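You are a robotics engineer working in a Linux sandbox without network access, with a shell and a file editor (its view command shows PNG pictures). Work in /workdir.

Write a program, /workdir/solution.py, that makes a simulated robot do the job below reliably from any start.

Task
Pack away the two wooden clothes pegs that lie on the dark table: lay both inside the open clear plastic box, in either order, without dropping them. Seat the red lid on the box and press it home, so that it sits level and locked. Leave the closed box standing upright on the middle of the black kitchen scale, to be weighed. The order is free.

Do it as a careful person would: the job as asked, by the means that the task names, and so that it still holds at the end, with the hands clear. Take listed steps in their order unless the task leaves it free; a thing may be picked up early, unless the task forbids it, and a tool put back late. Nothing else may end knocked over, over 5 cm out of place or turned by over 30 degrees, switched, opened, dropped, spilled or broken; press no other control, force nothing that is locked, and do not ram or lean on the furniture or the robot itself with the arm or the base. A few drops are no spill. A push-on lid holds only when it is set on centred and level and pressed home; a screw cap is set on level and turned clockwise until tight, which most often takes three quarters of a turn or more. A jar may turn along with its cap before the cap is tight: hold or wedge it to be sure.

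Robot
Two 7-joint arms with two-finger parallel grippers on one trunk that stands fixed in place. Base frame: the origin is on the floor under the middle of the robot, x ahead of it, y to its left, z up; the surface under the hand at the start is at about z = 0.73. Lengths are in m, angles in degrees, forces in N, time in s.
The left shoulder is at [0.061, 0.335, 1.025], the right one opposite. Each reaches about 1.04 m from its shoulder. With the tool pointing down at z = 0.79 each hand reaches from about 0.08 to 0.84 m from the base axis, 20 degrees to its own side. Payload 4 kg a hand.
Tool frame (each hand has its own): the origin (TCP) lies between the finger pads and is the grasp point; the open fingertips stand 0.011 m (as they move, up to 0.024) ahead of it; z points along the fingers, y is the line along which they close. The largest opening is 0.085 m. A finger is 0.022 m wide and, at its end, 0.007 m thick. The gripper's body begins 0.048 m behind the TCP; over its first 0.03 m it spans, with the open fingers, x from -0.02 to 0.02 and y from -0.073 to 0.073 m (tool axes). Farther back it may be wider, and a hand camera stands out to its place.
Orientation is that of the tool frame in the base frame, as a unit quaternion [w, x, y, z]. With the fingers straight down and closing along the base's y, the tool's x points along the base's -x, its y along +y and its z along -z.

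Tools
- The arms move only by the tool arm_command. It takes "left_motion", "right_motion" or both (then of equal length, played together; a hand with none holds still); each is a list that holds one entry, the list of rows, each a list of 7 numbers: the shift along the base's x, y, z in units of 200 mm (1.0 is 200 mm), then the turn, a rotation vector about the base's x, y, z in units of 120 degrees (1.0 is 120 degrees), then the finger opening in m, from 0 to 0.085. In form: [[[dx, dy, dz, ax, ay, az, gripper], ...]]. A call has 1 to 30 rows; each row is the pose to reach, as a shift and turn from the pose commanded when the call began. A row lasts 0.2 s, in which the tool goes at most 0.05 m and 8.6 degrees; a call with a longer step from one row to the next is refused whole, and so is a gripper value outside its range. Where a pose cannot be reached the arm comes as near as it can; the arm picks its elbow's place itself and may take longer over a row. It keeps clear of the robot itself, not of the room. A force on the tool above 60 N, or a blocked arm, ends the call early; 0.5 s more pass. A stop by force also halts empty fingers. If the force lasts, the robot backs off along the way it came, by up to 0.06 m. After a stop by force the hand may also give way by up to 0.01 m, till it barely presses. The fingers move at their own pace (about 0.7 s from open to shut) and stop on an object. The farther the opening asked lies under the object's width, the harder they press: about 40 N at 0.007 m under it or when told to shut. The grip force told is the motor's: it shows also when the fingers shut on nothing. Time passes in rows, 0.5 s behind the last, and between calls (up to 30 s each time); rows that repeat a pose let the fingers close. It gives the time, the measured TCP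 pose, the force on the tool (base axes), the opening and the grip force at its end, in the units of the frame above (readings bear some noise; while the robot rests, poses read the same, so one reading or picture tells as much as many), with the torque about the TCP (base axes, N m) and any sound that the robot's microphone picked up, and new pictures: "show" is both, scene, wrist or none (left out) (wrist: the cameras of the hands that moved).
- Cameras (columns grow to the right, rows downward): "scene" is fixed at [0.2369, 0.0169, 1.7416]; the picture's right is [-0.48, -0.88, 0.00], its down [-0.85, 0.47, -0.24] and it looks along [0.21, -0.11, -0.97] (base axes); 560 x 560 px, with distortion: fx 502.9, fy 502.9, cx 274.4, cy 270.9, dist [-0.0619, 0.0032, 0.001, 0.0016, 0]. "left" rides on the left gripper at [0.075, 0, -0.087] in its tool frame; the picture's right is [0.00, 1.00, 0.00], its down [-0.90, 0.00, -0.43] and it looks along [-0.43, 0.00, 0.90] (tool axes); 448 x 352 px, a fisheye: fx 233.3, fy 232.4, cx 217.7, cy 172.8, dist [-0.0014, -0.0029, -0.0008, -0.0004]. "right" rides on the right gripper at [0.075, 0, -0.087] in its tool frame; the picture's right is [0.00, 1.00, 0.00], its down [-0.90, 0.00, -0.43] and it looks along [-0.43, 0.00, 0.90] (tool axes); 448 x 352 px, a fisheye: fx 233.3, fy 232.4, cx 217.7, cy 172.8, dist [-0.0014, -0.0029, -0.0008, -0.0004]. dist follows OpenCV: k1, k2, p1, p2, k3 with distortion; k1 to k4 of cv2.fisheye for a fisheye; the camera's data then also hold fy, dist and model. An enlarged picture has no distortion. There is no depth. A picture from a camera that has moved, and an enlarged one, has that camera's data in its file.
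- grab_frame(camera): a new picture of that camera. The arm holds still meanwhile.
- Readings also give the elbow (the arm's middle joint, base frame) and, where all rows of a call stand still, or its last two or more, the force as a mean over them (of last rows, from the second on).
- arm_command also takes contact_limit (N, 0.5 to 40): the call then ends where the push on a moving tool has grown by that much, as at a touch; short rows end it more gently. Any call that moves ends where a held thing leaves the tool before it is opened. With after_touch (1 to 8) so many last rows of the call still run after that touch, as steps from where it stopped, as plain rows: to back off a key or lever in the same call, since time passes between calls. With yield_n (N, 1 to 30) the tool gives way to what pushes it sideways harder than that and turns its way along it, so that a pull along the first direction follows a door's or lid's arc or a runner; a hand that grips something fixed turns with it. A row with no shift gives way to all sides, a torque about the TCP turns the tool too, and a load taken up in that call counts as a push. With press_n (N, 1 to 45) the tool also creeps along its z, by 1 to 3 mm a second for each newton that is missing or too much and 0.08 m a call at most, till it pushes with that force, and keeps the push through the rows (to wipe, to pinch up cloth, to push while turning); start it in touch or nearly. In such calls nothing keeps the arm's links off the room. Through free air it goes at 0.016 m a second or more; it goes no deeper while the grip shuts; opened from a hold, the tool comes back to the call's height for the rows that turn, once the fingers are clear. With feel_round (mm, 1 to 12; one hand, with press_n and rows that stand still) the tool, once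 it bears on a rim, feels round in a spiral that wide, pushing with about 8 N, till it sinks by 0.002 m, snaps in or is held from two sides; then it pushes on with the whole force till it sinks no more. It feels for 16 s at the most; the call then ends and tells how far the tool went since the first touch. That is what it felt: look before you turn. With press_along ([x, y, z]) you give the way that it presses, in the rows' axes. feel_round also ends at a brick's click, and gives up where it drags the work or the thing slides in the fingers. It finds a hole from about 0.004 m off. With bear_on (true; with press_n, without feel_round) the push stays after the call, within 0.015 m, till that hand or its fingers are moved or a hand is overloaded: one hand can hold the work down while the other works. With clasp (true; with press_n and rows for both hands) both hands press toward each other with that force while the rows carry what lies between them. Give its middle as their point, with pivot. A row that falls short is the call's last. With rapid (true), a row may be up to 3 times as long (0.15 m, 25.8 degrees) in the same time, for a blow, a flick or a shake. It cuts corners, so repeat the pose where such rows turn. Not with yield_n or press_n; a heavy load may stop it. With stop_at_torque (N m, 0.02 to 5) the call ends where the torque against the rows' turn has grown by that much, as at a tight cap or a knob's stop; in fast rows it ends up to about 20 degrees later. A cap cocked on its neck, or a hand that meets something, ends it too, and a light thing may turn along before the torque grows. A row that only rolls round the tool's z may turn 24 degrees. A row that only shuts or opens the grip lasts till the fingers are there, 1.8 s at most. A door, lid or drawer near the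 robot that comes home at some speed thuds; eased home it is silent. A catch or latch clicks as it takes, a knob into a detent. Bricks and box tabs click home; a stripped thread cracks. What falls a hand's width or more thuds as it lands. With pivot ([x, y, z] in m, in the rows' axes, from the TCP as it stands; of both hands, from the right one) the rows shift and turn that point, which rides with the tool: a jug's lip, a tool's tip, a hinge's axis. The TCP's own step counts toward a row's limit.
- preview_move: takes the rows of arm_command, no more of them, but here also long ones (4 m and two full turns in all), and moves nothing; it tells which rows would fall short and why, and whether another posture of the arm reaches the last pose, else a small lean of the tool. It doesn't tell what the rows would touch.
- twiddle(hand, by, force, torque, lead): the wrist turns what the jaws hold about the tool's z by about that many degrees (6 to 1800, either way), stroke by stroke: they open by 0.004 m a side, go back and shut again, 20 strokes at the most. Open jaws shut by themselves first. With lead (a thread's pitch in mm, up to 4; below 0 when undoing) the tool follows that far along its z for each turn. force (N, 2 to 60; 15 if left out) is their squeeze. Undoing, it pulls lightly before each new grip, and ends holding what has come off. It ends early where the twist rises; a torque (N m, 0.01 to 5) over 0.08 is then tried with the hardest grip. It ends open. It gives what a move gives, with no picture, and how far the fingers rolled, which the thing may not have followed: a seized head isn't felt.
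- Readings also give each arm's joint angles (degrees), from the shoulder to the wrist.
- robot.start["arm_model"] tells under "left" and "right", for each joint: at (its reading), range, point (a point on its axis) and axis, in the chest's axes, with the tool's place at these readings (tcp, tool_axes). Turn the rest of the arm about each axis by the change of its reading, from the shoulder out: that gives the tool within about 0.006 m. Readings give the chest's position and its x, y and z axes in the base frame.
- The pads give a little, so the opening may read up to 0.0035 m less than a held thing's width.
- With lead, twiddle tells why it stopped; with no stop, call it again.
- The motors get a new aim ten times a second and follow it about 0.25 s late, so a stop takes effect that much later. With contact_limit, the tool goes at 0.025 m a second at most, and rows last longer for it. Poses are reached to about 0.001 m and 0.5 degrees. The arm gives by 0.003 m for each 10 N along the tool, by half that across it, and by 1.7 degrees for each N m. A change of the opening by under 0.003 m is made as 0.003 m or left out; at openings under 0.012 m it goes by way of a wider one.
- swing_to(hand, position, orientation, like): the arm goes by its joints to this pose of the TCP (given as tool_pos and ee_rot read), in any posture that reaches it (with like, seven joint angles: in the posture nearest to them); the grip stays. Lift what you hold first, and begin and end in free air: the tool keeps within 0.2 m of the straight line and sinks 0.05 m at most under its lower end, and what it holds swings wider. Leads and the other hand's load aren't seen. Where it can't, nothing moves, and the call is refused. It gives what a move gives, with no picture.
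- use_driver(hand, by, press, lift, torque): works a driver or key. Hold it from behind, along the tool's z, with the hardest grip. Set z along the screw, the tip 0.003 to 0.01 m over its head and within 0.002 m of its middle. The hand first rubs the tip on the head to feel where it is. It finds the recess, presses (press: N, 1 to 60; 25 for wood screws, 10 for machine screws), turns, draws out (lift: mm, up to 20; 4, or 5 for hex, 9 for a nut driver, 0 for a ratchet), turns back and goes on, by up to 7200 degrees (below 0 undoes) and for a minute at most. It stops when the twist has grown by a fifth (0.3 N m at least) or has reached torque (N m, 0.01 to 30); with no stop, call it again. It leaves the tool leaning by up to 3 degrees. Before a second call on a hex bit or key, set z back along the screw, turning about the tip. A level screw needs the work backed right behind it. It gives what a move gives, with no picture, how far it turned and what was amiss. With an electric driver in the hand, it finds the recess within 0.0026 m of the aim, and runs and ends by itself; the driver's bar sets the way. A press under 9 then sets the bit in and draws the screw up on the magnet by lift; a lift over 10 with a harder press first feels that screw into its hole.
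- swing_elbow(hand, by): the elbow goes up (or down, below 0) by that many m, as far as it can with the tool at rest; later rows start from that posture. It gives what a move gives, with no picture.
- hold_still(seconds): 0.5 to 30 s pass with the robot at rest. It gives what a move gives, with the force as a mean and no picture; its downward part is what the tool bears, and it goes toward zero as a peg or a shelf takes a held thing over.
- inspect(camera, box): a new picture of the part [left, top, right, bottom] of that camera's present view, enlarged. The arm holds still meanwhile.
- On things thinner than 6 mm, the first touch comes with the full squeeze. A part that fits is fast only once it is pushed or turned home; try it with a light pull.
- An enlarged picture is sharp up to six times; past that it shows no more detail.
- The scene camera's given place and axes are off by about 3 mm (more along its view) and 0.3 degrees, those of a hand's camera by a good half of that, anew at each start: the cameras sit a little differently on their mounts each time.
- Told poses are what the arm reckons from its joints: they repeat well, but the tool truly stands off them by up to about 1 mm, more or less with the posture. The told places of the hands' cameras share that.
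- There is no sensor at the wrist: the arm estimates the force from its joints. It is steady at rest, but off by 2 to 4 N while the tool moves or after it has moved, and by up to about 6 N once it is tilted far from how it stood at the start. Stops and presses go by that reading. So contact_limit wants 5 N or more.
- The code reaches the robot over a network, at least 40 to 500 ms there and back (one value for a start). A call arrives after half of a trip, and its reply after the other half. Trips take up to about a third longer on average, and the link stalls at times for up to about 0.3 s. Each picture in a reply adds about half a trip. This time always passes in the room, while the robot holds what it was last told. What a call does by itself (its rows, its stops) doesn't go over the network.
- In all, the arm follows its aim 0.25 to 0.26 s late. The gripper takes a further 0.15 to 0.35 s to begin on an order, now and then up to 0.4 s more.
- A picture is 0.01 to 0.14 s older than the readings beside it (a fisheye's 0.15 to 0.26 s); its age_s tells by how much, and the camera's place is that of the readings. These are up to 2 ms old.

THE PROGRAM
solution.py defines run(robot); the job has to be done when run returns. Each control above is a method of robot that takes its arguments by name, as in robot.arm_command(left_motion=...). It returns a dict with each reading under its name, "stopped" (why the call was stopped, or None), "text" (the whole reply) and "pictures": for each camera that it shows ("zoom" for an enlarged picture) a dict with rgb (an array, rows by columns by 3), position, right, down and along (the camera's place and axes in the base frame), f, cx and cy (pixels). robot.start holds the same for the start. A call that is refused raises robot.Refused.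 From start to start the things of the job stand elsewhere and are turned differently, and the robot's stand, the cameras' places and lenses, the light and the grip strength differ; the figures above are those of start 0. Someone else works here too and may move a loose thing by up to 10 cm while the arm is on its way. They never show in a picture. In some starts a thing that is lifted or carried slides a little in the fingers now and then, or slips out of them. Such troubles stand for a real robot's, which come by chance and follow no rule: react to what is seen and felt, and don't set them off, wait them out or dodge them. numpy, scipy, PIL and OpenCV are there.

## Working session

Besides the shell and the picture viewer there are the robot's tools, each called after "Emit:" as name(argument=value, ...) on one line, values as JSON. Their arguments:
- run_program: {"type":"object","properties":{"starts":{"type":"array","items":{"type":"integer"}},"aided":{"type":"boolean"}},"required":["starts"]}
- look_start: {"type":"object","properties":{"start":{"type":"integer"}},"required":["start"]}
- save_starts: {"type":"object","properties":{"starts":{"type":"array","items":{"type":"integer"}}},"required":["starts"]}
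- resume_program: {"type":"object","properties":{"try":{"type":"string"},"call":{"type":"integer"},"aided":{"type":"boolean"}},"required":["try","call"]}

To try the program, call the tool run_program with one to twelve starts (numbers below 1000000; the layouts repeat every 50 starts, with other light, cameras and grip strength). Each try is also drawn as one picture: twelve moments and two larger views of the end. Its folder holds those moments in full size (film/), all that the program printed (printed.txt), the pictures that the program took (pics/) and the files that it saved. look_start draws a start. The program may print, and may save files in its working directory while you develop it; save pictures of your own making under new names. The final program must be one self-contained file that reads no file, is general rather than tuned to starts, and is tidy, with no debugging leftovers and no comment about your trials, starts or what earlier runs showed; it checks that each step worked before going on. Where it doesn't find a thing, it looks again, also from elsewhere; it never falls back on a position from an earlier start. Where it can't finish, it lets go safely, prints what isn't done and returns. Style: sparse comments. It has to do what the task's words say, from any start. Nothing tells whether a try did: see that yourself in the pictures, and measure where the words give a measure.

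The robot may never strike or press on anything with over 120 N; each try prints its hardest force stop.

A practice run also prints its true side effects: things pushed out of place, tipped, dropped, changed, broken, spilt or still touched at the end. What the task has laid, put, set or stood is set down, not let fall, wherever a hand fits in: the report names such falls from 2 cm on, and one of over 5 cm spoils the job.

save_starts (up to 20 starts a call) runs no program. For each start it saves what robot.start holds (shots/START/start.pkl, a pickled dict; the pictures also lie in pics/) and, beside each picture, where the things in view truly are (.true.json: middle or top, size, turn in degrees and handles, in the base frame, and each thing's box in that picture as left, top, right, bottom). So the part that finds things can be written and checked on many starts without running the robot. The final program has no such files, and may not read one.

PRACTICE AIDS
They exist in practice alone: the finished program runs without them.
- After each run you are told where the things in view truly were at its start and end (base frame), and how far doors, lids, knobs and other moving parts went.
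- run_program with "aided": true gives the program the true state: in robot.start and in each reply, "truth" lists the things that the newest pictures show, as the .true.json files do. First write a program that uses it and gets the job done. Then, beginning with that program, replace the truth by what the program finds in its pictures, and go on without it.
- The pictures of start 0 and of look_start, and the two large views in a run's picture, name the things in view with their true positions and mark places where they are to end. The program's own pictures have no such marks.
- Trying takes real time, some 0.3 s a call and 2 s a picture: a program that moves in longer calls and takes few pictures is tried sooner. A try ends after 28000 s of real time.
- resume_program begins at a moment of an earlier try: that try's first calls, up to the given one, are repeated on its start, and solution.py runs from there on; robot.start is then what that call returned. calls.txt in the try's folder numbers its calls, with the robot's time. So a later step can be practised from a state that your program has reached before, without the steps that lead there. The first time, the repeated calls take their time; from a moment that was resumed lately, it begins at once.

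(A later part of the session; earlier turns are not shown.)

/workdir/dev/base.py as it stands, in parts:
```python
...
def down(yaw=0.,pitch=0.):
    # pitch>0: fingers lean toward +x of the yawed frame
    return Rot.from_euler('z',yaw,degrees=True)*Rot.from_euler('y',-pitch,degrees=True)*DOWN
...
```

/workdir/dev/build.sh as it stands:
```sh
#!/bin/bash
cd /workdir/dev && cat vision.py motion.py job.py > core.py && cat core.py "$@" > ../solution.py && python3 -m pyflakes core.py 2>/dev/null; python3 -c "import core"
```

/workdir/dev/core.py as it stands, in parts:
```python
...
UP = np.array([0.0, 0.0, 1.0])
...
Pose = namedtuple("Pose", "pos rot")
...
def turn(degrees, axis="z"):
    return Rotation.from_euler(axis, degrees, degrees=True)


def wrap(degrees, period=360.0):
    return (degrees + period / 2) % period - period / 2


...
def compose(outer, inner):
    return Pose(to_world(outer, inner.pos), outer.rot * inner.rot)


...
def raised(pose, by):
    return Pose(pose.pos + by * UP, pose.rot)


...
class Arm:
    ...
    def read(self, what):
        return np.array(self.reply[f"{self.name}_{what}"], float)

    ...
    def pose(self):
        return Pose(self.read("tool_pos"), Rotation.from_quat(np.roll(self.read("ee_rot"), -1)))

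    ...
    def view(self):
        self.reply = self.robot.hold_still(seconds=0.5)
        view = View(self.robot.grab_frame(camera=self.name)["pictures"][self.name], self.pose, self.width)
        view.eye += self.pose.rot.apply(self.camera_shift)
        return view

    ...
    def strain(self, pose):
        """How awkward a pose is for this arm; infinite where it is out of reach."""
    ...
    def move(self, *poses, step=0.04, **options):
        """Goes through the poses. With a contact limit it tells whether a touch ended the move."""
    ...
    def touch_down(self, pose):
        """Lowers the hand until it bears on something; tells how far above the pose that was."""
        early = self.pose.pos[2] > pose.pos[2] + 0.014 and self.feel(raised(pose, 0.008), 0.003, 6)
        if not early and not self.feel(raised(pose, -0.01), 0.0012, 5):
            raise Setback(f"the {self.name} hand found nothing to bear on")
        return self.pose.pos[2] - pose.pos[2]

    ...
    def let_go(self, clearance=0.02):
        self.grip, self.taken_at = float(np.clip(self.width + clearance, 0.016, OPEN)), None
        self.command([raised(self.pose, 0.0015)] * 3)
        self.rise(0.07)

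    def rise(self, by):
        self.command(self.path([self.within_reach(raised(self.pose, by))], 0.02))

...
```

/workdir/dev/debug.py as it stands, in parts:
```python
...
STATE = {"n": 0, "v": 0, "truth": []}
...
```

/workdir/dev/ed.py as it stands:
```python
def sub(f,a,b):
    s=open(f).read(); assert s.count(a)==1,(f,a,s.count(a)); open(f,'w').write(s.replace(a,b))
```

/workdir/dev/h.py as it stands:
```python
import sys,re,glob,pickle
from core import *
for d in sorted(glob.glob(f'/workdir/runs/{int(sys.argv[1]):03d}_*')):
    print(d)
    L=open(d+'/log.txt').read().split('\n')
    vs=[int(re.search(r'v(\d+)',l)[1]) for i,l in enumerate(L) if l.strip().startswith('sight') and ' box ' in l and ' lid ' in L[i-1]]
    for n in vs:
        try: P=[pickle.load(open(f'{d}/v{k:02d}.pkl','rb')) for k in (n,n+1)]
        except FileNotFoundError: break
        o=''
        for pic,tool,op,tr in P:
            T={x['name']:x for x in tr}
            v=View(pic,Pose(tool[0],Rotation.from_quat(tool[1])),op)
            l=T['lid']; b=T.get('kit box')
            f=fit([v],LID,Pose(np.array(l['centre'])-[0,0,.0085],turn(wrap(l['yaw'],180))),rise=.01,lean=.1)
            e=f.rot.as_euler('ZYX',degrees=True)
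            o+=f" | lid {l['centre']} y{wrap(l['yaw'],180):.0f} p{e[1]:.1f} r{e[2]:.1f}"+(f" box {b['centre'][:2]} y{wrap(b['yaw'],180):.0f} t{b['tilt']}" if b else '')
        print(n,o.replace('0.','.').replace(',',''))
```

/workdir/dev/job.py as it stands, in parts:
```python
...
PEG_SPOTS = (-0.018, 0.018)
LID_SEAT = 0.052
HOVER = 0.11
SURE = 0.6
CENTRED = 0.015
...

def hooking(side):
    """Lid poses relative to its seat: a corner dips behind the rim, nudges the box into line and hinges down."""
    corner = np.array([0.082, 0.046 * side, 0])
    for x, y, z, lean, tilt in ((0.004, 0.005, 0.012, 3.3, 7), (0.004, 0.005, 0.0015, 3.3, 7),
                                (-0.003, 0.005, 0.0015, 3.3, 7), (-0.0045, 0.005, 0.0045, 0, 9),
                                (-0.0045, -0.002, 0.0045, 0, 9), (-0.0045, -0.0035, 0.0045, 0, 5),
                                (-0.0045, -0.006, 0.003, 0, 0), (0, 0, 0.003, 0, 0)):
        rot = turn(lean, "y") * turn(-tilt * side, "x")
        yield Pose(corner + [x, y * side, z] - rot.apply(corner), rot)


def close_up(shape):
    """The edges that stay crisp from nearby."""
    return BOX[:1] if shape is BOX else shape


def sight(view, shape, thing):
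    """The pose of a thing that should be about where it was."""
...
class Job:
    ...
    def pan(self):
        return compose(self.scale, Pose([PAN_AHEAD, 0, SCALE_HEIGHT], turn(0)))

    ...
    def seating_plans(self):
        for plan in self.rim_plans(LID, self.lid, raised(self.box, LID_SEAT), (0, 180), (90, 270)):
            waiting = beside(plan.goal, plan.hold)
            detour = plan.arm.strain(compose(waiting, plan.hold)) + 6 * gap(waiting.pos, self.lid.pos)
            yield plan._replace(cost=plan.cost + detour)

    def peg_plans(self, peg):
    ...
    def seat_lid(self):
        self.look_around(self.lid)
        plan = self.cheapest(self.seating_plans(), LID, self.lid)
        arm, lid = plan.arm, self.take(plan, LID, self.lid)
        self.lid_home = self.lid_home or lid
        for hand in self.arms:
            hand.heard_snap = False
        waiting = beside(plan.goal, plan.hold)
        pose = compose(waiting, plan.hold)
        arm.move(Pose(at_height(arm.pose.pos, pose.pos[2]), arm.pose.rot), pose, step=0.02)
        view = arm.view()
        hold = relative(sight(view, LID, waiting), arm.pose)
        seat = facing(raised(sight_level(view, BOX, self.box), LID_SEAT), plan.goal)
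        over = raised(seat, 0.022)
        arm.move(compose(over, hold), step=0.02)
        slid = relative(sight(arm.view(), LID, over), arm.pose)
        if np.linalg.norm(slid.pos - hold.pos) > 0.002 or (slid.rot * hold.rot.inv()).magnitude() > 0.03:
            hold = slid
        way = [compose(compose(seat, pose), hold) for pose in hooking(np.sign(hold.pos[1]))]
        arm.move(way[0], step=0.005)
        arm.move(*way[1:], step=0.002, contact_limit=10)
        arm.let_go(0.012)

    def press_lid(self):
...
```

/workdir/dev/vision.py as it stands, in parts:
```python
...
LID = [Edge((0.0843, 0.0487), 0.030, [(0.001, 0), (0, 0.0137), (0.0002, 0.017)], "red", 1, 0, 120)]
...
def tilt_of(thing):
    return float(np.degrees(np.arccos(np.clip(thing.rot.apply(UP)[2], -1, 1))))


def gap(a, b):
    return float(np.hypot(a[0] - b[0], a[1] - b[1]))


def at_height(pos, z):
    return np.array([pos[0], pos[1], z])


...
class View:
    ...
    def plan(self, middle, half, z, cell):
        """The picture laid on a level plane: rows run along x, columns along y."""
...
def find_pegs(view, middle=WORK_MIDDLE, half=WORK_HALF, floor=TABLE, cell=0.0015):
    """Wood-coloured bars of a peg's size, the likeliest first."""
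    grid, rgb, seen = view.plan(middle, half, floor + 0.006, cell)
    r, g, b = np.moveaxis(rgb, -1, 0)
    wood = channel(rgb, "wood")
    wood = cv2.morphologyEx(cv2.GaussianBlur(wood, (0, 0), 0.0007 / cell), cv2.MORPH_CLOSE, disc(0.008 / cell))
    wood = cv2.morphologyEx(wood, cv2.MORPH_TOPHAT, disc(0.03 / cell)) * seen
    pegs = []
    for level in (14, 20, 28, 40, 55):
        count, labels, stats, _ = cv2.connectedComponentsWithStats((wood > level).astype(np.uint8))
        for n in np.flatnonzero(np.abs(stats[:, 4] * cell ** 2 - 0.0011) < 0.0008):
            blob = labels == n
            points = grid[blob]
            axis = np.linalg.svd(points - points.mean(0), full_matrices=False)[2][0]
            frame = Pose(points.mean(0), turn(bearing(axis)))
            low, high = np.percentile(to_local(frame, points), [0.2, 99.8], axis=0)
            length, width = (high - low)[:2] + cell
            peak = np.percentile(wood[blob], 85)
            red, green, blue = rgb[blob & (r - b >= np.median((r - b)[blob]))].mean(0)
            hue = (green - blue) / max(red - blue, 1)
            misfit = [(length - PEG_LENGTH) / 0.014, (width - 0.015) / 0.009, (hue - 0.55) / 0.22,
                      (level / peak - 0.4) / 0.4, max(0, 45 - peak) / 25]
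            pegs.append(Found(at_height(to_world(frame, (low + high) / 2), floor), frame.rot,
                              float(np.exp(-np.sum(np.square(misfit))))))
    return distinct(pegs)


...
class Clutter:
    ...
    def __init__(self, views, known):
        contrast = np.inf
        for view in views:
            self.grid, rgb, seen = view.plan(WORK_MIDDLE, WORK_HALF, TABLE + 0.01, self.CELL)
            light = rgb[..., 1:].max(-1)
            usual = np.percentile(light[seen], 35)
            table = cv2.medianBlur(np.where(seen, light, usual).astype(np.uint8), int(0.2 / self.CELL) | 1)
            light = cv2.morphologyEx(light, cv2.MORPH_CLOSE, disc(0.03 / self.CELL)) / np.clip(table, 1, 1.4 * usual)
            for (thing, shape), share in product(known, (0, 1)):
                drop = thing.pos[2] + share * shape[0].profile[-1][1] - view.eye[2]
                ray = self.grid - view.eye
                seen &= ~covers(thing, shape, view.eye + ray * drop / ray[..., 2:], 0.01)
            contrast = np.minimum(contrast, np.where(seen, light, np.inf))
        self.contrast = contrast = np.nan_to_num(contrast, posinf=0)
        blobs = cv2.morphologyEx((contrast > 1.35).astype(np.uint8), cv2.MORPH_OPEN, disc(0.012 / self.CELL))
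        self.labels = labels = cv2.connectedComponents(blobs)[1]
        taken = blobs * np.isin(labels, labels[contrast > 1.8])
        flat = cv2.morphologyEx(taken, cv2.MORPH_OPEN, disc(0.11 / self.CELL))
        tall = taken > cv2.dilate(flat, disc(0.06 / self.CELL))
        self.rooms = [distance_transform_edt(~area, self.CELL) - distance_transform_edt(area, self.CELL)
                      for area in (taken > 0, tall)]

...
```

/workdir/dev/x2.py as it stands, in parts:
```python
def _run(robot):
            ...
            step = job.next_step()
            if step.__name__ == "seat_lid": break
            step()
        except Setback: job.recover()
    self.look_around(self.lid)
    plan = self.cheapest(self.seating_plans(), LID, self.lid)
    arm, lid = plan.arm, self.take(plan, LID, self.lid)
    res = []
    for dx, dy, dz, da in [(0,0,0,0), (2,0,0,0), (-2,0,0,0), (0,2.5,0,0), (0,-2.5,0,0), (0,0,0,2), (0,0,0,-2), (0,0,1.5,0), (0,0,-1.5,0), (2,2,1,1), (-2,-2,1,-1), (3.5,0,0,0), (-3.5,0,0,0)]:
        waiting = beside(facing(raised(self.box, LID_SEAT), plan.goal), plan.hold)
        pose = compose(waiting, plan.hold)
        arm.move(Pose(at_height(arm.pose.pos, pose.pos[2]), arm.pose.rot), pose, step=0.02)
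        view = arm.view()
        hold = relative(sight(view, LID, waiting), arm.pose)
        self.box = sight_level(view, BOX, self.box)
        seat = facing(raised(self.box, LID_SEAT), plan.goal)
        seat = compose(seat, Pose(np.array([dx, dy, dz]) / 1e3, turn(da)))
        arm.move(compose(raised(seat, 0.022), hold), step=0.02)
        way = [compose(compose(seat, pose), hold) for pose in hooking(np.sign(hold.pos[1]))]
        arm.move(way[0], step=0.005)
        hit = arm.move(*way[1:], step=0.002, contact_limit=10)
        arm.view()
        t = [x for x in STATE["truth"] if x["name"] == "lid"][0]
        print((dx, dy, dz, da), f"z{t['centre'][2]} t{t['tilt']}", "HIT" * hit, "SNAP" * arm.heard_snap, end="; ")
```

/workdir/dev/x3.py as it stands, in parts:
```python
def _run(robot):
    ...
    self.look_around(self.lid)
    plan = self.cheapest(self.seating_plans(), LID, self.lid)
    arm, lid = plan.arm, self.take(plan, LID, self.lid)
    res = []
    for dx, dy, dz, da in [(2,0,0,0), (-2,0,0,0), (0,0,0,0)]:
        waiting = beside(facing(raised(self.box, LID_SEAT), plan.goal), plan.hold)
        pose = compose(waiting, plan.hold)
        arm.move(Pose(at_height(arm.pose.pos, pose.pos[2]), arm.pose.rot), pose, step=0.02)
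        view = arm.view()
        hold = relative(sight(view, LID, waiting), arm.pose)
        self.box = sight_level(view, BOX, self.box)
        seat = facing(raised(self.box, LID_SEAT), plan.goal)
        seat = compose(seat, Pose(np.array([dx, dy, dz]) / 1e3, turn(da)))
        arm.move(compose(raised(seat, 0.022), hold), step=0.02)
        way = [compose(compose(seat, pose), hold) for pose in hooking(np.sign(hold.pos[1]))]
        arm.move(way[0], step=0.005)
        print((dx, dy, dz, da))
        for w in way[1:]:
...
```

```bash
cd /workdir/dev && python3 h.py 27 | head -8; python3 - <<'EOF'
s=open('x2.py').read()
a=s.index('[(0,0,0,0)'); b=s.index(']:',a)
s=s[:a]+'[(0,0,0,0)'+s[b:]
a=s.index('        arm.view()\n        t = [')
s='''
def hooking(side):
    hinge = np.array([0, 0.046 * side, 0])
    for out, height, tilt in ((0.005, 0.014, 9), (0.005, 0.005, 9), (-0.0015, 0.005, 9), (-0.003, 0.005, 5), (-0.0055, 0.003, 0)):
        rot = turn(-tilt * side, "x")
        yield Pose(hinge + [0, out * side, height] - rot.apply(hinge), rot)
'''+s[:a]+'''        base = way[-1]
        for up in (0.0, 0.0025, 0.004):
            for ang in (0, 180, 90, 270, 45, 225, 135, 315):
                d = turn(ang).apply([1, 0, 0])
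                arm.move(Pose(base.pos + up * UP, base.rot), Pose(base.pos + up * UP + 0.003 * d, base.rot), step=0.002)
                rec = []
                for k in range(5):
                    arm.move(Pose(base.pos + up * UP + (0.0042 + 0.0012 * k) * d, base.rot), step=0.001)
                    robot.grab_frame(camera=arm.name)
                    T = {x["name"]: x for x in STATE["truth"]}
                    l, b = T["lid"], T.get("kit box")
                    if b: rec.append(np.r_[1e3 * (np.array(l["centre"]) - b["centre"]), l["tilt"], b["tilt"], wrap(l["yaw"] - b["yaw"], 180)])
                print(up, ang, np.round(np.mean(rec, 0), 1))
'''
open('x3.py','w').write(s)
EOF
./build.sh debug.py x3.py
```

```text
/workdir/runs/027_start33
20  | lid [.546 -.077 .831] y0 p.5 r.6 box [.547 .031] y0 t0 | lid [.546 .03 .811] y1 p.4 r-.9 box [.546 .03] y1 t0
/workdir/runs/027_start35
20  | lid [.408 .188 .83] y0 p.1 r.3 box [.411 .08] y0 t0 | lid [.411 .081 .814] y0 p1.1 r1.6 box [.41 .081] y0 t0
/workdir/runs/027_start8
20  | lid [.549 -.081 .831] y-1 p-.5 r.3 box [.552 .029] y0 t0 | lid [.551 .029 .811] y0 p-.2 r.5 box [.551 .028] y0 t0
22  | lid [.55 -.08 .831] y1 p-.3 r.5 box [.551 .029] y0 t0 | lid [.547 .028 .811] y0 p.1 r-.0 box [.547 .028] y0 t0
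24  | lid [.549 -.08 .83] y0 p-.3 r.7 box [.547 .028] y0 t0 | lid [.548 .028 .812] y0 p-.4 r-.3 box [.547 .028] y0 t0
```

Emit:
run_program(starts=[35], aided=true)

```text
start 35: the program ran to its end; ended at 419 s after 343 calls; force stops 0; side effects: kit box/cap is still touched; picture: runs/028_start35/film.png
truly, at the start (base frame, m): clothes peg middle [0.772, -0.074, 0.735], turned 81.0 degrees; kit box middle [0.433, -0.235, 0.76], turned 128.0 degrees; clothes peg middle [0.681, 0.046, 0.735], turned 48.0 degrees; kitchen scale pan top [0.411, 0.08, 0.748], turned -90.0 degrees; white spray button middle [0.612, -0.405, 0.839], slid to -0.0 (shut 0.0, open 0.005); white spray head middle [0.612, -0.405, 0.807], turned 70.0 degrees; kitchen scale middle [0.393, 0.08, 0.739], turned -90.0 degrees; pink spray button middle [0.682, -0.432, 0.837], slid to -0.0 (shut 0.0, open 0.005); white-topped spray bottle middle [0.612, -0.405, 0.777], turned 70.0 degrees; pink spray head middle [0.682, -0.432, 0.805], turned -140.0 degrees; blue spray button middle [0.513, 0.4, 0.837], slid to -0.0 (shut 0.0, open 0.005); kitchen scale tare button middle [0.307, 0.025, 0.749], slid to -0.0 (shut 0.0, open 0.002); purple spray button middle [0.739, -0.423, 0.837], slid to -0.0 (shut 0.0, open 0.005); lid middle [0.36, 0.28, 0.738], turned 180.0 degrees; blue spray head middle [0.513, 0.4, 0.805], turned 0.0 degrees; purple spray head middle [0.739, -0.423, 0.805], turned -30.0 degrees
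truly, at the end (base frame, m): clothes peg middle [0.772, -0.074, 0.735], turned 81.0 degrees; kit box middle [0.417, 0.08, 0.778], turned 180.0 degrees; clothes peg middle [0.681, 0.046, 0.735], turned 48.0 degrees; kitchen scale pan top [0.411, 0.08, 0.748], turned -90.0 degrees; lid middle [0.417, 0.08, 0.815], turned 180.0 degrees; kitchen scale middle [0.393, 0.08, 0.739], turned -90.0 degrees; kitchen scale tare button middle [0.307, 0.025, 0.749], slid to -0.0 (shut 0.0, open 0.002); white spray button middle [0.612, -0.405, 0.839], slid to -0.0 (shut 0.0, open 0.005); white spray head middle [0.612, -0.405, 0.807], turned 70.0 degrees; blue spray head middle [0.513, 0.4, 0.805], turned 0.0 degrees; blue-topped spray bottle middle [0.513, 0.4, 0.776], turned 0.0 degrees; white-topped spray bottle middle [0.612, -0.405, 0.777], turned 70.0 degrees; dip tube of the white head middle [0.612, -0.401, 0.756], turned to -0.1 degrees (shut -32.0, open 32.0); pink spray button middle [0.682, -0.432, 0.837], slid to -0.0 (shut 0.0, open 0.005); pink spray head middle [0.682, -0.432, 0.805], turned -140.0 degrees; pink-topped spray bottle middle [0.682, -0.432, 0.776], turned -140.0 degrees
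truly, parts that move: white spray button slides from 0 (shut) to 5 (open) mm: -0 at the start, -0 to -0 on the way, -0 at the end; pink spray button slides from 0 (shut) to 5 (open) mm: -0 at the start, -0 to -0 on the way, -0 at the end; blue spray button slides from 0 (shut) to 5 (open) mm: -0 at the start, -0 to -0 on the way, -0 at the end; kitchen scale tare button slides from 0 (shut) to 2 (open) mm: -0 at the start, -0 to -0 on the way, -0 at the end; purple spray button slides from 0 (shut) to 5 (open) mm: -0 at the start, -0 to -0 on the way, -0 at the end; green spray button slides from 0 (shut) to 5 (open) mm: -0 at the start, -0 to -0 on the way, -0 at the end; dip tube of the white head turns from -32 (shut) to 32 (open) degrees: -0.1 at the start, -0.1 to -0.1 on the way, -0.1 at the end; dip tube of the green head turns from -32 (shut) to 32 (open) degrees: -0.1 at the start, -0.1 to -0.1 on the way, -0.1 at the end
0.0 0 [ 0.2  0.2 33.8  0.   0.  -0.2]
0.0 180 [-0.4  0.  33.8  0.   0.  -0.2]
0.0 90 [-0.2  0.2 33.6  0.4  0.  -0.4]
0.0 270 [ 0.  -0.4 33.8  0.2  0.  -0.2]
0.0 45 [ 0.2  0.4 33.8  0.   0.   0. ]
0.0 225 [ 0.  -0.4 33.6  0.2  0.   0.6]
0.0 135 [-0.2  0.  33.6  0.   0.  -0.2]
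0.0 315 [ 0.  -0.4 33.8  0.   0.  -0.4]
0.0025 0 [ 0.2  0.  36.2  0.   0.   0. ]
0.0025 180 [-0.2  0.2 36.2  0.   0.   0. ]
0.0025 90 [ 0.   0.6 36.2  0.2  0.   0. ]
0.0025 270 [ 0.  -0.4 36.   0.   0.   0. ]
0.0025 45 [ 0.4  0.2 36.   0.   0.   0.4]
0.0025 225 [-0.2 -0.2 36.2  0.   0.   0.2]
0.0025 135 [-0.2 -0.2 35.8  0.2  0.   0.2]
0.0025 315 [ 0.4 -0.2 35.8  0.   0.   0. ]
0.004 0 [ 0.2  0.  37.6  0.   0.  -0.2]
0.004 180 [-0.6  0.  37.8  0.2  0.   0.2]
0.004 90 [-0.4  0.4 37.6  0.   0.  -0.2]
0.004 270 [ 0.2  0.  37.4  0.2  0.   0. ]
0.004 45 [ 0.4  0.2 37.4  0.2  0.   0.2]
0.004 225 [-0.4  0.  37.   0.2  0.   0. ]
0.004 135 [-0.   0.2 37.2  0.2  0.  -0.2]
0.004 315 [ 0.2 -0.2 37.2  0.4  0.  -0.2]
```

```bash
cd /workdir/dev && python3 - <<'EOF'
from ed import sub
s=open('job.py').read()
a=s.index('def hooking(side):'); b=s.index('def close_up(shape):')
s=s[:a]+'''def hooking(side):
    """Lid poses relative to its seat: one long side dips behind the rim and nudges the box while it hinges down."""
    hinge = np.array([0, 0.046 * side, 0])
    for out, height, tilt in ((0.005, 0.014, 12), (0.005, 0.0045, 12), (-0.002, 0.0045, 12),
                              (-0.004, 0.0045, 5), (-0.0075, 0.0045, 0)):
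        rot = turn(-tilt * side, "x")
        yield Pose(hinge + [0, out * side, height] - rot.apply(hinge), rot)


'''+s[b:]
open('job.py','w').write(s)
s=open('x2.py').read()
a=s.index('[(0,0,0,0)'); b=s.index(']:',a)
s=s[:a]+'[(x,0,0,0) for x in (0,.5,-.5,1,-1,1.5,-1.5,2,-2,2.5,-2.5,3,-3)'+s[b:]
s=s.replace('''seat = compose(seat, Pose(np.array([dx, dy, dz]) / 1e3, turn(da)))''','''seat = Pose(seat.pos + np.array([dx, dy, dz]) / 1e3, seat.rot * turn(da))''')
a=s.index('        print((dx')
s=s[:a]+'''        print(dx, f"z{t['centre'][2]*1e3-808.7:.0f} t{t['tilt']} e{(arm.pose.pos - way[-1].pos)[2]*1e3:.1f}" + "HIT" * hit + "SNAP" * arm.heard_snap, end="; ")
        if t['tilt'] < 2: arm.move(compose(raised(seat, 0.0045), hold), step=0.002)
        arm.rise(0.01)
'''
open('x2.py','w').write(s)
EOF
./build.sh debug.py x2.py
```

```text
(no output)
```

Emit:
run_program(starts=[35,8,33], aided=true)

```text
start 35: the program ran to its end; ended at 344 s after 185 calls; force stops 0; side effects: none; picture: runs/029_start35/film.png
truly, at the start (base frame, m): clothes peg middle [0.772, -0.074, 0.735], turned 81.0 degrees; kit box middle [0.433, -0.235, 0.76], turned 128.0 degrees; clothes peg middle [0.681, 0.046, 0.735], turned 48.0 degrees; kitchen scale pan top [0.411, 0.08, 0.748], turned -90.0 degrees; white spray button middle [0.612, -0.405, 0.839], slid to -0.0 (shut 0.0, open 0.005); white spray head middle [0.612, -0.405, 0.807], turned 70.0 degrees; kitchen scale middle [0.393, 0.08, 0.739], turned -90.0 degrees; pink spray button middle [0.682, -0.432, 0.837], slid to -0.0 (shut 0.0, open 0.005); white-topped spray bottle middle [0.612, -0.405, 0.777], turned 70.0 degrees; pink spray head middle [0.682, -0.432, 0.805], turned -140.0 degrees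; blue spray button middle [0.513, 0.4, 0.837], slid to -0.0 (shut 0.0, open 0.005); kitchen scale tare button middle [0.307, 0.025, 0.749], slid to -0.0 (shut 0.0, open 0.002); purple spray button middle [0.739, -0.423, 0.837], slid to -0.0 (shut 0.0, open 0.005); lid middle [0.36, 0.28, 0.738], turned 180.0 degrees; blue spray head middle [0.513, 0.4, 0.805], turned 0.0 degrees; purple spray head middle [0.739, -0.423, 0.805], turned -30.0 degrees
truly, at the end (base frame, m): clothes peg middle [0.772, -0.074, 0.735], turned 81.0 degrees; kit box middle [0.408, 0.103, 0.778], turned -177.0 degrees; clothes peg middle [0.681, 0.046, 0.735], turned 48.0 degrees; kitchen scale pan top [0.411, 0.08, 0.748], turned -90.0 degrees; lid middle [0.409, 0.082, 0.812], turned -176.0 degrees; kitchen scale middle [0.393, 0.08, 0.739], turned -90.0 degrees; kitchen scale tare button middle [0.307, 0.025, 0.749], slid to -0.0 (shut 0.0, open 0.002); white spray button middle [0.612, -0.405, 0.839], slid to -0.0 (shut 0.0, open 0.005); white spray head middle [0.612, -0.405, 0.807], turned 70.0 degrees; blue spray head middle [0.513, 0.4, 0.805], turned 0.0 degrees; blue-topped spray bottle middle [0.513, 0.4, 0.776], turned 0.0 degrees; dip tube of the blue head middle [0.513, 0.404, 0.756], turned to -0.1 degrees (shut -32.0, open 32.0); white-topped spray bottle middle [0.612, -0.405, 0.777], turned 70.0 degrees; dip tube of the white head middle [0.612, -0.401, 0.756], turned to -0.1 degrees (shut -32.0, open 32.0); pink spray button middle [0.682, -0.432, 0.837], slid to -0.0 (shut 0.0, open 0.005); pink spray head middle [0.682, -0.432, 0.805], turned -140.0 degrees
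truly, parts that move: white spray button slides from 0 (shut) to 5 (open) mm: -0 at the start, -0 to -0 on the way, -0 at the end; pink spray button slides from 0 (shut) to 5 (open) mm: -0 at the start, -0 to -0 on the way, -0 at the end; blue spray button slides from 0 (shut) to 5 (open) mm: -0 at the start, -0 to -0 on the way, -0 at the end; kitchen scale tare button slides from 0 (shut) to 2 (open) mm: -0 at the start, -0 to -0 on the way, -0 at the end; purple spray button slides from 0 (shut) to 5 (open) mm: -0 at the start, -0 to -0 on the way, -0 at the end; green spray button slides from 0 (shut) to 5 (open) mm: -0 at the start, -0 to -0 on the way, -0 at the end; dip tube of the white head turns from -32 (shut) to 32 (open) degrees: -0.1 at the start, -0.1 to -0.1 on the way, -0.1 at the end; dip tube of the green head turns from -32 (shut) to 32 (open) degrees: -0.1 at the start, -0.1 to -0.1 on the way, -0.1 at the end
0 z4 t1 e-0.6; 0.5 z4 t0 e0.1; -0.5 z4 t0 e-0.3; 1 z4 t0 e0.5; -1 z4 t0 e-0.5; 1.5 z5 t4 e-0.5; -1.5 z5 t5 e-0.4; 2 z3 t1 e0.6; -2 z5 t1 e0.5; mand
    raise Setback(f"the {self.name} hand is empty")
<run_path>.Setback: the left hand is empty

start 8: the program ran to its end; ended at 260 s after 157 calls; force stops 0; side effects: kit box/cap is still touched; kit box/cap does not stay where it was left; picture: runs/029_start8/film.png
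truly, at the start (base frame, m): clothes peg middle [0.645, -0.195, 0.735], turned 93.0 degrees; kit box middle [0.525, -0.181, 0.76], turned 48.0 degrees; clothes peg middle [0.766, -0.183, 0.735], turned -29.0 degrees; kitchen scale pan top [0.552, 0.03, 0.748], turned -90.0 degrees; white spray button middle [0.612, -0.455, 0.839], slid to -0.0 (shut 0.0, open 0.005); white spray head middle [0.612, -0.455, 0.807], turned 70.0 degrees; white-topped spray bottle middle [0.612, -0.455, 0.777], turned 70.0 degrees; pink spray button middle [0.682, -0.482, 0.837], slid to -0.0 (shut 0.0, open 0.005); pink spray head middle [0.682, -0.482, 0.805], turned -140.0 degrees; kitchen scale tare button middle [0.448, -0.025, 0.749], slid to -0.0 (shut 0.0, open 0.002); kitchen scale middle [0.534, 0.03, 0.739], turned -90.0 degrees; purple spray button middle [0.739, -0.473, 0.837], slid to -0.0 (shut 0.0, open 0.005); pink-topped spray bottle middle [0.682, -0.482, 0.776], turned -140.0 degrees; purple spray head middle [0.739, -0.473, 0.805], turned -30.0 degrees; lid middle [0.36, 0.23, 0.738], turned 180.0 degrees; purple-topped spray bottle middle [0.739, -0.473, 0.776], turned -30.0 degrees
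truly, at the end (base frame, m): clothes peg middle [0.645, -0.195, 0.735], turned 93.0 degrees; kit box middle [0.543, 0.0, 0.778], turned 2.0 degrees; clothes peg middle [0.766, -0.183, 0.735], turned -29.0 degrees; kitchen scale pan top [0.552, 0.03, 0.748], turned -90.0 degrees; lid middle [0.541, 0.057, 0.791], turned -178.0 degrees; kitchen scale middle [0.534, 0.03, 0.739], turned -90.0 degrees; kitchen scale tare button middle [0.448, -0.025, 0.749], slid to -0.0 (shut 0.0, open 0.002); blue spray button middle [0.654, 0.35, 0.837], slid to -0.0 (shut 0.0, open 0.005); blue spray head middle [0.654, 0.35, 0.805], turned 0.0 degrees; blue-topped spray bottle middle [0.654, 0.35, 0.776], turned 0.0 degrees; white spray button middle [0.612, -0.455, 0.839], slid to -0.0 (shut 0.0, open 0.005); white spray head middle [0.612, -0.455, 0.807], turned 70.0 degrees; folded duster middle [0.849, 0.185, 0.741], its own corners [[0.926, 0.266, 0.733], [0.916, 0.269, 0.739], [0.91, 0.281, 0.742], [0.927, 0.26, 0.75]], 27% lying open; white-topped spray bottle middle [0.612, -0.455, 0.777], turned 70.0 degrees; green spray button middle [0.764, 0.37, 0.839], slid to -0.0 (shut 0.0, open 0.005); green spray head middle [0.764, 0.37, 0.807], turned -120.0 degrees
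truly, parts that move: white spray button slides from 0 (shut) to 5 (open) mm: -0 at the start, -0 to -0 on the way, -0 at the end; pink spray button slides from 0 (shut) to 5 (open) mm: -0 at the start, -0 to -0 on the way, -0 at the end; kitchen scale tare button slides from 0 (shut) to 2 (open) mm: -0 at the start, -0 to -0 on the way, -0 at the end; purple spray button slides from 0 (shut) to 5 (open) mm: -0 at the start, -0 to -0 on the way, -0 at the end; blue spray button slides from 0 (shut) to 5 (open) mm: -0 at the start, -0 to -0 on the way, -0 at the end; flip lid of the solution bottle turns from 0 (shut) to 150 (open) degrees: -0 at the start, -0 to -0 on the way, -0 at the end; green spray button slides from 0 (shut) to 5 (open) mm: -0 at the start, -0 to -0 on the way, -0 at the end; dip tube of the white head turns from -32 (shut) to 32 (open) degrees: -0.1 at the start, -0.1 to -0.1 on the way, -0.1 at the end
0 z4 t1 e-0.4; 0.5 z3 t1 e-0.4; -0.5 z3 t0 e-0.5; 1 z4 t1 e-0.3; -1 z4 t0 e0.5; 1.5 z4 t0 e0.0; -1.5 z3 t1 e-0.6; 2 z9 t8 e2.7; mand
    raise Setback(f"the {self.name} hand is empty")
<run_path>.Setback: the left hand is empty

start 33: the program ran to its end; ended at 290 s after 179 calls; force stops 0; side effects: none; picture: runs/029_start33/film.png
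truly, at the start (base frame, m): clothes peg middle [0.745, -0.01, 0.735], turned -29.0 degrees; kit box middle [0.498, -0.174, 0.76], turned 133.0 degrees; clothes peg middle [0.677, -0.137, 0.735], turned 162.0 degrees; kitchen scale pan top [0.547, 0.03, 0.748], turned -90.0 degrees; blue spray button middle [0.649, 0.35, 0.837], slid to -0.0 (shut 0.0, open 0.005); blue spray head middle [0.649, 0.35, 0.805], turned 0.0 degrees; kitchen scale middle [0.529, 0.03, 0.739], turned -90.0 degrees; lid middle [0.36, 0.23, 0.738], turned 180.0 degrees; blue-topped spray bottle middle [0.649, 0.35, 0.776], turned 0.0 degrees; kitchen scale tare button middle [0.443, -0.025, 0.749], slid to -0.0 (shut 0.0, open 0.002); green spray button middle [0.759, 0.37, 0.839], slid to -0.0 (shut 0.0, open 0.005); green spray head middle [0.759, 0.37, 0.807], turned -120.0 degrees; white spray button middle [0.612, -0.455, 0.839], slid to -0.0 (shut 0.0, open 0.005); green-topped spray bottle middle [0.759, 0.37, 0.777], turned -120.0 degrees; white spray head middle [0.612, -0.455, 0.807], turned 70.0 degrees; folded duster middle [0.849, 0.185, 0.741], its own corners [[0.926, 0.266, 0.733], [0.916, 0.269, 0.739], [0.91, 0.281, 0.742], [0.927, 0.26, 0.75]], 27% lying open
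truly, at the end (base frame, m): clothes peg middle [0.745, -0.01, 0.735], turned -29.0 degrees; kit box middle [0.53, 0.008, 0.778], turned 179.0 degrees; clothes peg middle [0.677, -0.137, 0.735], turned 162.0 degrees; kitchen scale pan top [0.547, 0.03, 0.748], turned -90.0 degrees; lid middle [0.53, 0.018, 0.813], turned -180.0 degrees; kitchen scale middle [0.529, 0.03, 0.739], turned -90.0 degrees; kitchen scale tare button middle [0.443, -0.025, 0.749], slid to -0.0 (shut 0.0, open 0.002); blue spray button middle [0.649, 0.35, 0.837], slid to -0.0 (shut 0.0, open 0.005); blue spray head middle [0.649, 0.35, 0.805], turned 0.0 degrees; blue-topped spray bottle middle [0.649, 0.35, 0.776], turned 0.0 degrees; white spray button middle [0.612, -0.455, 0.839], slid to -0.0 (shut 0.0, open 0.005); white spray head middle [0.612, -0.455, 0.807], turned 70.0 degrees; folded duster middle [0.849, 0.185, 0.741], its own corners [[0.926, 0.266, 0.733], [0.916, 0.269, 0.739], [0.91, 0.281, 0.742], [0.927, 0.26, 0.75]], 27% lying open; white-topped spray bottle middle [0.612, -0.455, 0.777], turned 70.0 degrees; dip tube of the white head middle [0.612, -0.451, 0.756], turned to -0.1 degrees (shut -32.0, open 32.0); pink spray button middle [0.682, -0.482, 0.837], slid to -0.0 (shut 0.0, open 0.005)
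truly, parts that move: blue spray button slides from 0 (shut) to 5 (open) mm: -0 at the start, -0 to -0 on the way, -0 at the end; kitchen scale tare button slides from 0 (shut) to 2 (open) mm: -0 at the start, -0 to -0 on the way, -0 at the end; green spray button slides from 0 (shut) to 5 (open) mm: -0 at the start, -0 to -0 on the way, -0 at the end; white spray button slides from 0 (shut) to 5 (open) mm: -0 at the start, -0 to -0 on the way, -0 at the end; dip tube of the white head turns from -32 (shut) to 32 (open) degrees: -0.1 at the start, -0.1 to -0.1 on the way, -0.1 at the end; pink spray button slides from 0 (shut) to 5 (open) mm: -0 at the start, -0 to -0 on the way, -0 at the end; dip tube of the green head turns from -32 (shut) to 32 (open) degrees: -0.1 at the start, -0.1 to -0.1 on the way, -0.1 at the end; dip tube of the pink head turns from -32 (shut) to 32 (open) degrees: -0.1 at the start, -0.1 to -0.1 on the way, -0.1 at the end
0 z4 t1 e-0.4; 0.5 z4 t1 e-0.2; -0.5 z4 t1 e0.2; 1 z4 t1 e-0.2; -1 z4 t1 e0.4; 1.5 z4 t1 e0.3; -1.5 z5 t0 e0.2; 2 z4 t1 e-0.4; -2 z4 t1 e-0.2; 2.5 z7 t7 e0.5; mand
    raise Setback(f"the {self.name} hand is empty")
<run_path>.Setback: the left hand is empty
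```

```bash
cd /workdir/dev && python3 - <<'EOF'
from ed import sub
sub('job.py','''((0.005, 0.014, 12), (0.005, 0.0045, 12), (-0.002, 0.0045, 12),
                              (-0.004, 0.0045, 5), (-0.0075, 0.0045, 0)):''','''((0.005, 0.014, 22), (0.005, 0.0045, 22), (-0.002, 0.0045, 22),
                              (-0.008, 0.0045, 6), (-0.012, 0.0045, 0)):''')
sub('x2.py','(0,.5,-.5,1,-1,1.5,-1.5,2,-2,2.5,-2.5,3,-3)','(0,1,-1,1.5,-1.5,2,-2,2.5,-2.5,3,-3,4,-4)')
EOF
./build.sh debug.py x2.py
```

```text
(no output)
```

Emit:
run_program(starts=[35,8,33], aided=true)

```text
start 35: the program ran to its end; ended at 395 s after 206 calls; force stops 0; side effects: kit box/cap is still touched; picture: runs/030_start35/film.png
truly, at the start (base frame, m): clothes peg middle [0.772, -0.074, 0.735], turned 81.0 degrees; kit box middle [0.433, -0.235, 0.76], turned 128.0 degrees; clothes peg middle [0.681, 0.046, 0.735], turned 48.0 degrees; kitchen scale pan top [0.411, 0.08, 0.748], turned -90.0 degrees; white spray button middle [0.612, -0.405, 0.839], slid to -0.0 (shut 0.0, open 0.005); white spray head middle [0.612, -0.405, 0.807], turned 70.0 degrees; kitchen scale middle [0.393, 0.08, 0.739], turned -90.0 degrees; pink spray button middle [0.682, -0.432, 0.837], slid to -0.0 (shut 0.0, open 0.005); white-topped spray bottle middle [0.612, -0.405, 0.777], turned 70.0 degrees; pink spray head middle [0.682, -0.432, 0.805], turned -140.0 degrees; blue spray button middle [0.513, 0.4, 0.837], slid to -0.0 (shut 0.0, open 0.005); kitchen scale tare button middle [0.307, 0.025, 0.749], slid to -0.0 (shut 0.0, open 0.002); purple spray button middle [0.739, -0.423, 0.837], slid to -0.0 (shut 0.0, open 0.005); lid middle [0.36, 0.28, 0.738], turned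 180.0 degrees; blue spray head middle [0.513, 0.4, 0.805], turned 0.0 degrees; purple spray head middle [0.739, -0.423, 0.805], turned -30.0 degrees
truly, at the end (base frame, m): clothes peg middle [0.772, -0.074, 0.735], turned 81.0 degrees; kit box middle [0.401, 0.103, 0.778], turned -178.0 degrees; clothes peg middle [0.681, 0.046, 0.735], turned 48.0 degrees; kitchen scale pan top [0.411, 0.08, 0.748], turned -90.0 degrees; lid middle [0.401, 0.101, 0.823], turned -179.0 degrees; kitchen scale middle [0.393, 0.08, 0.739], turned -90.0 degrees; kitchen scale tare button middle [0.307, 0.025, 0.749], slid to -0.0 (shut 0.0, open 0.002); white spray button middle [0.612, -0.405, 0.839], slid to -0.0 (shut 0.0, open 0.005); white spray head middle [0.612, -0.405, 0.807], turned 70.0 degrees; blue spray head middle [0.513, 0.4, 0.805], turned 0.0 degrees; blue-topped spray bottle middle [0.513, 0.4, 0.776], turned 0.0 degrees; white-topped spray bottle middle [0.612, -0.405, 0.777], turned 70.0 degrees; dip tube of the white head middle [0.612, -0.401, 0.756], turned to -0.1 degrees (shut -32.0, open 32.0); pink spray button middle [0.682, -0.432, 0.837], slid to -0.0 (shut 0.0, open 0.005); pink spray head middle [0.682, -0.432, 0.805], turned -140.0 degrees; pink-topped spray bottle middle [0.682, -0.432, 0.776], turned -140.0 degrees
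truly, parts that move: white spray button slides from 0 (shut) to 5 (open) mm: -0 at the start, -0 to -0 on the way, -0 at the end; pink spray button slides from 0 (shut) to 5 (open) mm: -0 at the start, -0 to -0 on the way, -0 at the end; blue spray button slides from 0 (shut) to 5 (open) mm: -0 at the start, -0 to -0 on the way, -0 at the end; kitchen scale tare button slides from 0 (shut) to 2 (open) mm: -0 at the start, -0 to -0 on the way, -0 at the end; purple spray button slides from 0 (shut) to 5 (open) mm: -0 at the start, -0 to -0 on the way, -0 at the end; green spray button slides from 0 (shut) to 5 (open) mm: -0 at the start, -0 to -0 on the way, -0 at the end; dip tube of the white head turns from -32 (shut) to 32 (open) degrees: -0.1 at the start, -0.1 to -0.1 on the way, -0.1 at the end; dip tube of the green head turns from -32 (shut) to 32 (open) degrees: -0.1 at the start, -0.1 to -0.1 on the way, -0.1 at the end
0 z4 t1 e0.0; 1 z4 t0 e0.3; -1 z4 t0 e0.0; 1.5 z5 t0 e0.5; -1.5 z4 t0 e-0.1; 2 z4 t0 e-0.3; -2 z4 t0 e0.4; 2.5 z5 t1 e0.0; -2.5 z4 t0 e-0.2; 3 z5 t2 e0.5; -3 z4 t1 e0.5; 4 z4 t1 e-0.5; -4 z4 t1 e0.3;

start 8: the program ran to its end; ended at 354 s after 210 calls; force stops 0; side effects: kit box/cap is still touched; picture: runs/030_start8/film.png
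truly, at the start (base frame, m): clothes peg middle [0.645, -0.195, 0.735], turned 93.0 degrees; kit box middle [0.525, -0.181, 0.76], turned 48.0 degrees; clothes peg middle [0.766, -0.183, 0.735], turned -29.0 degrees; kitchen scale pan top [0.552, 0.03, 0.748], turned -90.0 degrees; white spray button middle [0.612, -0.455, 0.839], slid to -0.0 (shut 0.0, open 0.005); white spray head middle [0.612, -0.455, 0.807], turned 70.0 degrees; white-topped spray bottle middle [0.612, -0.455, 0.777], turned 70.0 degrees; pink spray button middle [0.682, -0.482, 0.837], slid to -0.0 (shut 0.0, open 0.005); pink spray head middle [0.682, -0.482, 0.805], turned -140.0 degrees; kitchen scale tare button middle [0.448, -0.025, 0.749], slid to -0.0 (shut 0.0, open 0.002); kitchen scale middle [0.534, 0.03, 0.739], turned -90.0 degrees; purple spray button middle [0.739, -0.473, 0.837], slid to -0.0 (shut 0.0, open 0.005); pink-topped spray bottle middle [0.682, -0.482, 0.776], turned -140.0 degrees; purple spray head middle [0.739, -0.473, 0.805], turned -30.0 degrees; lid middle [0.36, 0.23, 0.738], turned 180.0 degrees; purple-topped spray bottle middle [0.739, -0.473, 0.776], turned -30.0 degrees
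truly, at the end (base frame, m): clothes peg middle [0.645, -0.195, 0.735], turned 93.0 degrees; kit box middle [0.537, 0.024, 0.778], turned 3.0 degrees; clothes peg middle [0.766, -0.183, 0.735], turned -29.0 degrees; kitchen scale pan top [0.552, 0.03, 0.748], turned -90.0 degrees; lid middle [0.537, 0.024, 0.822], turned -177.0 degrees; kitchen scale middle [0.534, 0.03, 0.739], turned -90.0 degrees; kitchen scale tare button middle [0.448, -0.025, 0.749], slid to -0.0 (shut 0.0, open 0.002); blue spray button middle [0.654, 0.35, 0.837], slid to -0.0 (shut 0.0, open 0.005); blue spray head middle [0.654, 0.35, 0.805], turned 0.0 degrees; blue-topped spray bottle middle [0.654, 0.35, 0.776], turned 0.0 degrees; white spray button middle [0.612, -0.455, 0.839], slid to -0.0 (shut 0.0, open 0.005); white spray head middle [0.612, -0.455, 0.807], turned 70.0 degrees; folded duster middle [0.849, 0.185, 0.741], its own corners [[0.926, 0.266, 0.733], [0.916, 0.269, 0.739], [0.91, 0.281, 0.742], [0.927, 0.26, 0.75]], 27% lying open; green spray button middle [0.764, 0.37, 0.839], slid to -0.0 (shut 0.0, open 0.005); green spray head middle [0.764, 0.37, 0.807], turned -120.0 degrees; white-topped spray bottle middle [0.612, -0.455, 0.777], turned 70.0 degrees
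truly, parts that move: white spray button slides from 0 (shut) to 5 (open) mm: -0 at the start, -0 to -0 on the way, -0 at the end; pink spray button slides from 0 (shut) to 5 (open) mm: -0 at the start, -0 to -0 on the way, -0 at the end; kitchen scale tare button slides from 0 (shut) to 2 (open) mm: -0 at the start, -0 to -0 on the way, -0 at the end; purple spray button slides from 0 (shut) to 5 (open) mm: -0 at the start, -0 to -0 on the way, -0 at the end; blue spray button slides from 0 (shut) to 5 (open) mm: -0 at the start, -0 to -0 on the way, -0 at the end; flip lid of the solution bottle turns from 0 (shut) to 150 (open) degrees: -0 at the start, -0 to -0 on the way, -0 at the end; green spray button slides from 0 (shut) to 5 (open) mm: -0 at the start, -0 to -0 on the way, -0 at the end; dip tube of the white head turns from -32 (shut) to 32 (open) degrees: -0.1 at the start, -0.1 to -0.1 on the way, -0.1 at the end
0 z4 t1 e-0.3; 1 z4 t0 e0.3; -1 z4 t0 e-0.6; 1.5 z4 t0 e-0.0; -1.5 z5 t0 e0.4; 2 z5 t0 e0.3; -2 z4 t1 e0.1; 2.5 z5 t0 e0.1; -2.5 z4 t0 e-0.3; 3 z4 t1 e-0.3; -3 z4 t1 e0.3; 4 z5 t1 e0.5; -4 z4 t1 e0.1;

start 33: the program ran to its end; ended at 376 s after 222 calls; force stops 0; side effects: kit box/cap is still touched; picture: runs/030_start33/film.png
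truly, at the start (base frame, m): clothes peg middle [0.745, -0.01, 0.735], turned -29.0 degrees; kit box middle [0.498, -0.174, 0.76], turned 133.0 degrees; clothes peg middle [0.677, -0.137, 0.735], turned 162.0 degrees; kitchen scale pan top [0.547, 0.03, 0.748], turned -90.0 degrees; blue spray button middle [0.649, 0.35, 0.837], slid to -0.0 (shut 0.0, open 0.005); blue spray head middle [0.649, 0.35, 0.805], turned 0.0 degrees; kitchen scale middle [0.529, 0.03, 0.739], turned -90.0 degrees; lid middle [0.36, 0.23, 0.738], turned 180.0 degrees; blue-topped spray bottle middle [0.649, 0.35, 0.776], turned 0.0 degrees; kitchen scale tare button middle [0.443, -0.025, 0.749], slid to -0.0 (shut 0.0, open 0.002); green spray button middle [0.759, 0.37, 0.839], slid to -0.0 (shut 0.0, open 0.005); green spray head middle [0.759, 0.37, 0.807], turned -120.0 degrees; white spray button middle [0.612, -0.455, 0.839], slid to -0.0 (shut 0.0, open 0.005); green-topped spray bottle middle [0.759, 0.37, 0.777], turned -120.0 degrees; white spray head middle [0.612, -0.455, 0.807], turned 70.0 degrees; folded duster middle [0.849, 0.185, 0.741], its own corners [[0.926, 0.266, 0.733], [0.916, 0.269, 0.739], [0.91, 0.281, 0.742], [0.927, 0.26, 0.75]], 27% lying open
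truly, at the end (base frame, m): clothes peg middle [0.745, -0.01, 0.735], turned -29.0 degrees; kit box middle [0.526, 0.0, 0.778], turned -1.0 degrees; clothes peg middle [0.677, -0.137, 0.735], turned 162.0 degrees; kitchen scale pan top [0.547, 0.03, 0.748], turned -90.0 degrees; lid middle [0.524, 0.002, 0.823], turned 179.0 degrees; kitchen scale middle [0.529, 0.03, 0.739], turned -90.0 degrees; kitchen scale tare button middle [0.443, -0.025, 0.749], slid to -0.0 (shut 0.0, open 0.002); blue spray button middle [0.649, 0.35, 0.837], slid to -0.0 (shut 0.0, open 0.005); blue spray head middle [0.649, 0.35, 0.805], turned 0.0 degrees; white spray button middle [0.612, -0.455, 0.839], slid to -0.0 (shut 0.0, open 0.005); blue-topped spray bottle middle [0.649, 0.35, 0.776], turned 0.0 degrees; white spray head middle [0.612, -0.455, 0.807], turned 70.0 degrees; folded duster middle [0.849, 0.185, 0.741], its own corners [[0.926, 0.266, 0.733], [0.916, 0.269, 0.739], [0.91, 0.281, 0.742], [0.927, 0.26, 0.75]], 27% lying open; white-topped spray bottle middle [0.612, -0.455, 0.777], turned 70.0 degrees; dip tube of the white head middle [0.612, -0.451, 0.756], turned to -0.1 degrees (shut -32.0, open 32.0); pink spray head middle [0.682, -0.482, 0.805], turned -140.0 degrees
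truly, parts that move: blue spray button slides from 0 (shut) to 5 (open) mm: -0 at the start, -0 to -0 on the way, -0 at the end; kitchen scale tare button slides from 0 (shut) to 2 (open) mm: -0 at the start, -0 to -0 on the way, -0 at the end; green spray button slides from 0 (shut) to 5 (open) mm: -0 at the start, -0 to -0 on the way, -0 at the end; white spray button slides from 0 (shut) to 5 (open) mm: -0 at the start, -0 to -0 on the way, -0 at the end; dip tube of the white head turns from -32 (shut) to 32 (open) degrees: -0.1 at the start, -0.1 to -0.1 on the way, -0.1 at the end; pink spray button slides from 0 (shut) to 5 (open) mm: -0 at the start, -0 to -0 on the way, -0 at the end; dip tube of the green head turns from -32 (shut) to 32 (open) degrees: -0.1 at the start, -0.1 to -0.1 on the way, -0.1 at the end; dip tube of the pink head turns from -32 (shut) to 32 (open) degrees: -0.1 at the start, -0.1 to -0.1 on the way, -0.1 at the end
0 z4 t1 e0.0; 1 z3 t1 e-0.5; -1 z4 t1 e0.3; 1.5 z5 t1 e0.4; -1.5 z5 t1 e0.8; 2 z4 t1 e0.2; -2 z4 t0 e0.0; 2.5 z5 t0 e0.7; -2.5 z4 t1 e-0.4; 3 z4 t2 e-0.5; -3 z4 t1 e-0.1; 4 z5 t1 e0.6; -4 z7 t4 e1.0;
```

```bash
cd /workdir/dev && python3 - <<'EOF'
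from ed import sub
s=open('job.py').read()
a=s.index('def hooking(side):'); b=s.index('def close_up(shape):')
s=s[:a]+'''def hooking(seat, hold):
    """Hand poses that dip one long side of the lid behind the rim and nudge the box into line as it hinges down."""
    side = np.sign(hold.pos[1])
    hinge, way = np.array([0, 0.046 * side, 0]), []
    for out, height, tilt in ((0.005, 0.014, 22), (0.005, LID_AJAR, 22), (-0.002, LID_AJAR, 22),
                              (-0.008, LID_AJAR, 6), (-0.012, LID_AJAR, 0)):
        rot = turn(-tilt * side, "x")
        way.append(compose(compose(seat, Pose(hinge + [0, out * side, height] - rot.apply(hinge), rot)), hold))
    return way


'''+s[b:]
open('job.py','w').write(s)
sub('job.py','LID_SEAT = 0.052\n','LID_SEAT = 0.052\nLID_AJAR = 0.0045\n')
sub('job.py','''            detour = plan.arm.strain(compose(waiting, plan.hold)) + 6 * gap(waiting.pos, self.lid.pos)
            yield plan._replace(cost=plan.cost + detour)
''','''            strain = plan.arm.strain(compose(waiting, plan.hold)) + plan.arm.strain(hooking(plan.goal, plan.hold)[0])
            yield plan._replace(cost=plan.cost + strain + 6 * gap(waiting.pos, self.lid.pos))
''')
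sub('job.py','''        way = [compose(compose(seat, pose), hold) for pose in hooking(np.sign(hold.pos[1]))]
        arm.move(way[0], step=0.005)
        arm.move(*way[1:], step=0.002, contact_limit=10)
        arm.let_go(0.012)
''','''        middle = Pose(at_height(self.pan().pos, seat.pos[2]), seat.rot)
        arm.move(*hooking(seat, hold), raised(compose(middle, hold), LID_AJAR), step=0.002)
        # A lid that has caught on the rim would be levered out of the fingers by lowering it.
        if tilt_of(sight(arm.view(), LID, raised(middle, LID_AJAR))) < 2.5:
            arm.touch_down(compose(middle, hold))
        arm.let_go(0.012)
''')
sub('vision.py','self.contrast = contrast = ','contrast = ')
sub('vision.py','self.labels = labels = ','labels = ')
EOF
./build.sh debug.py
```

```text
(no output)
```

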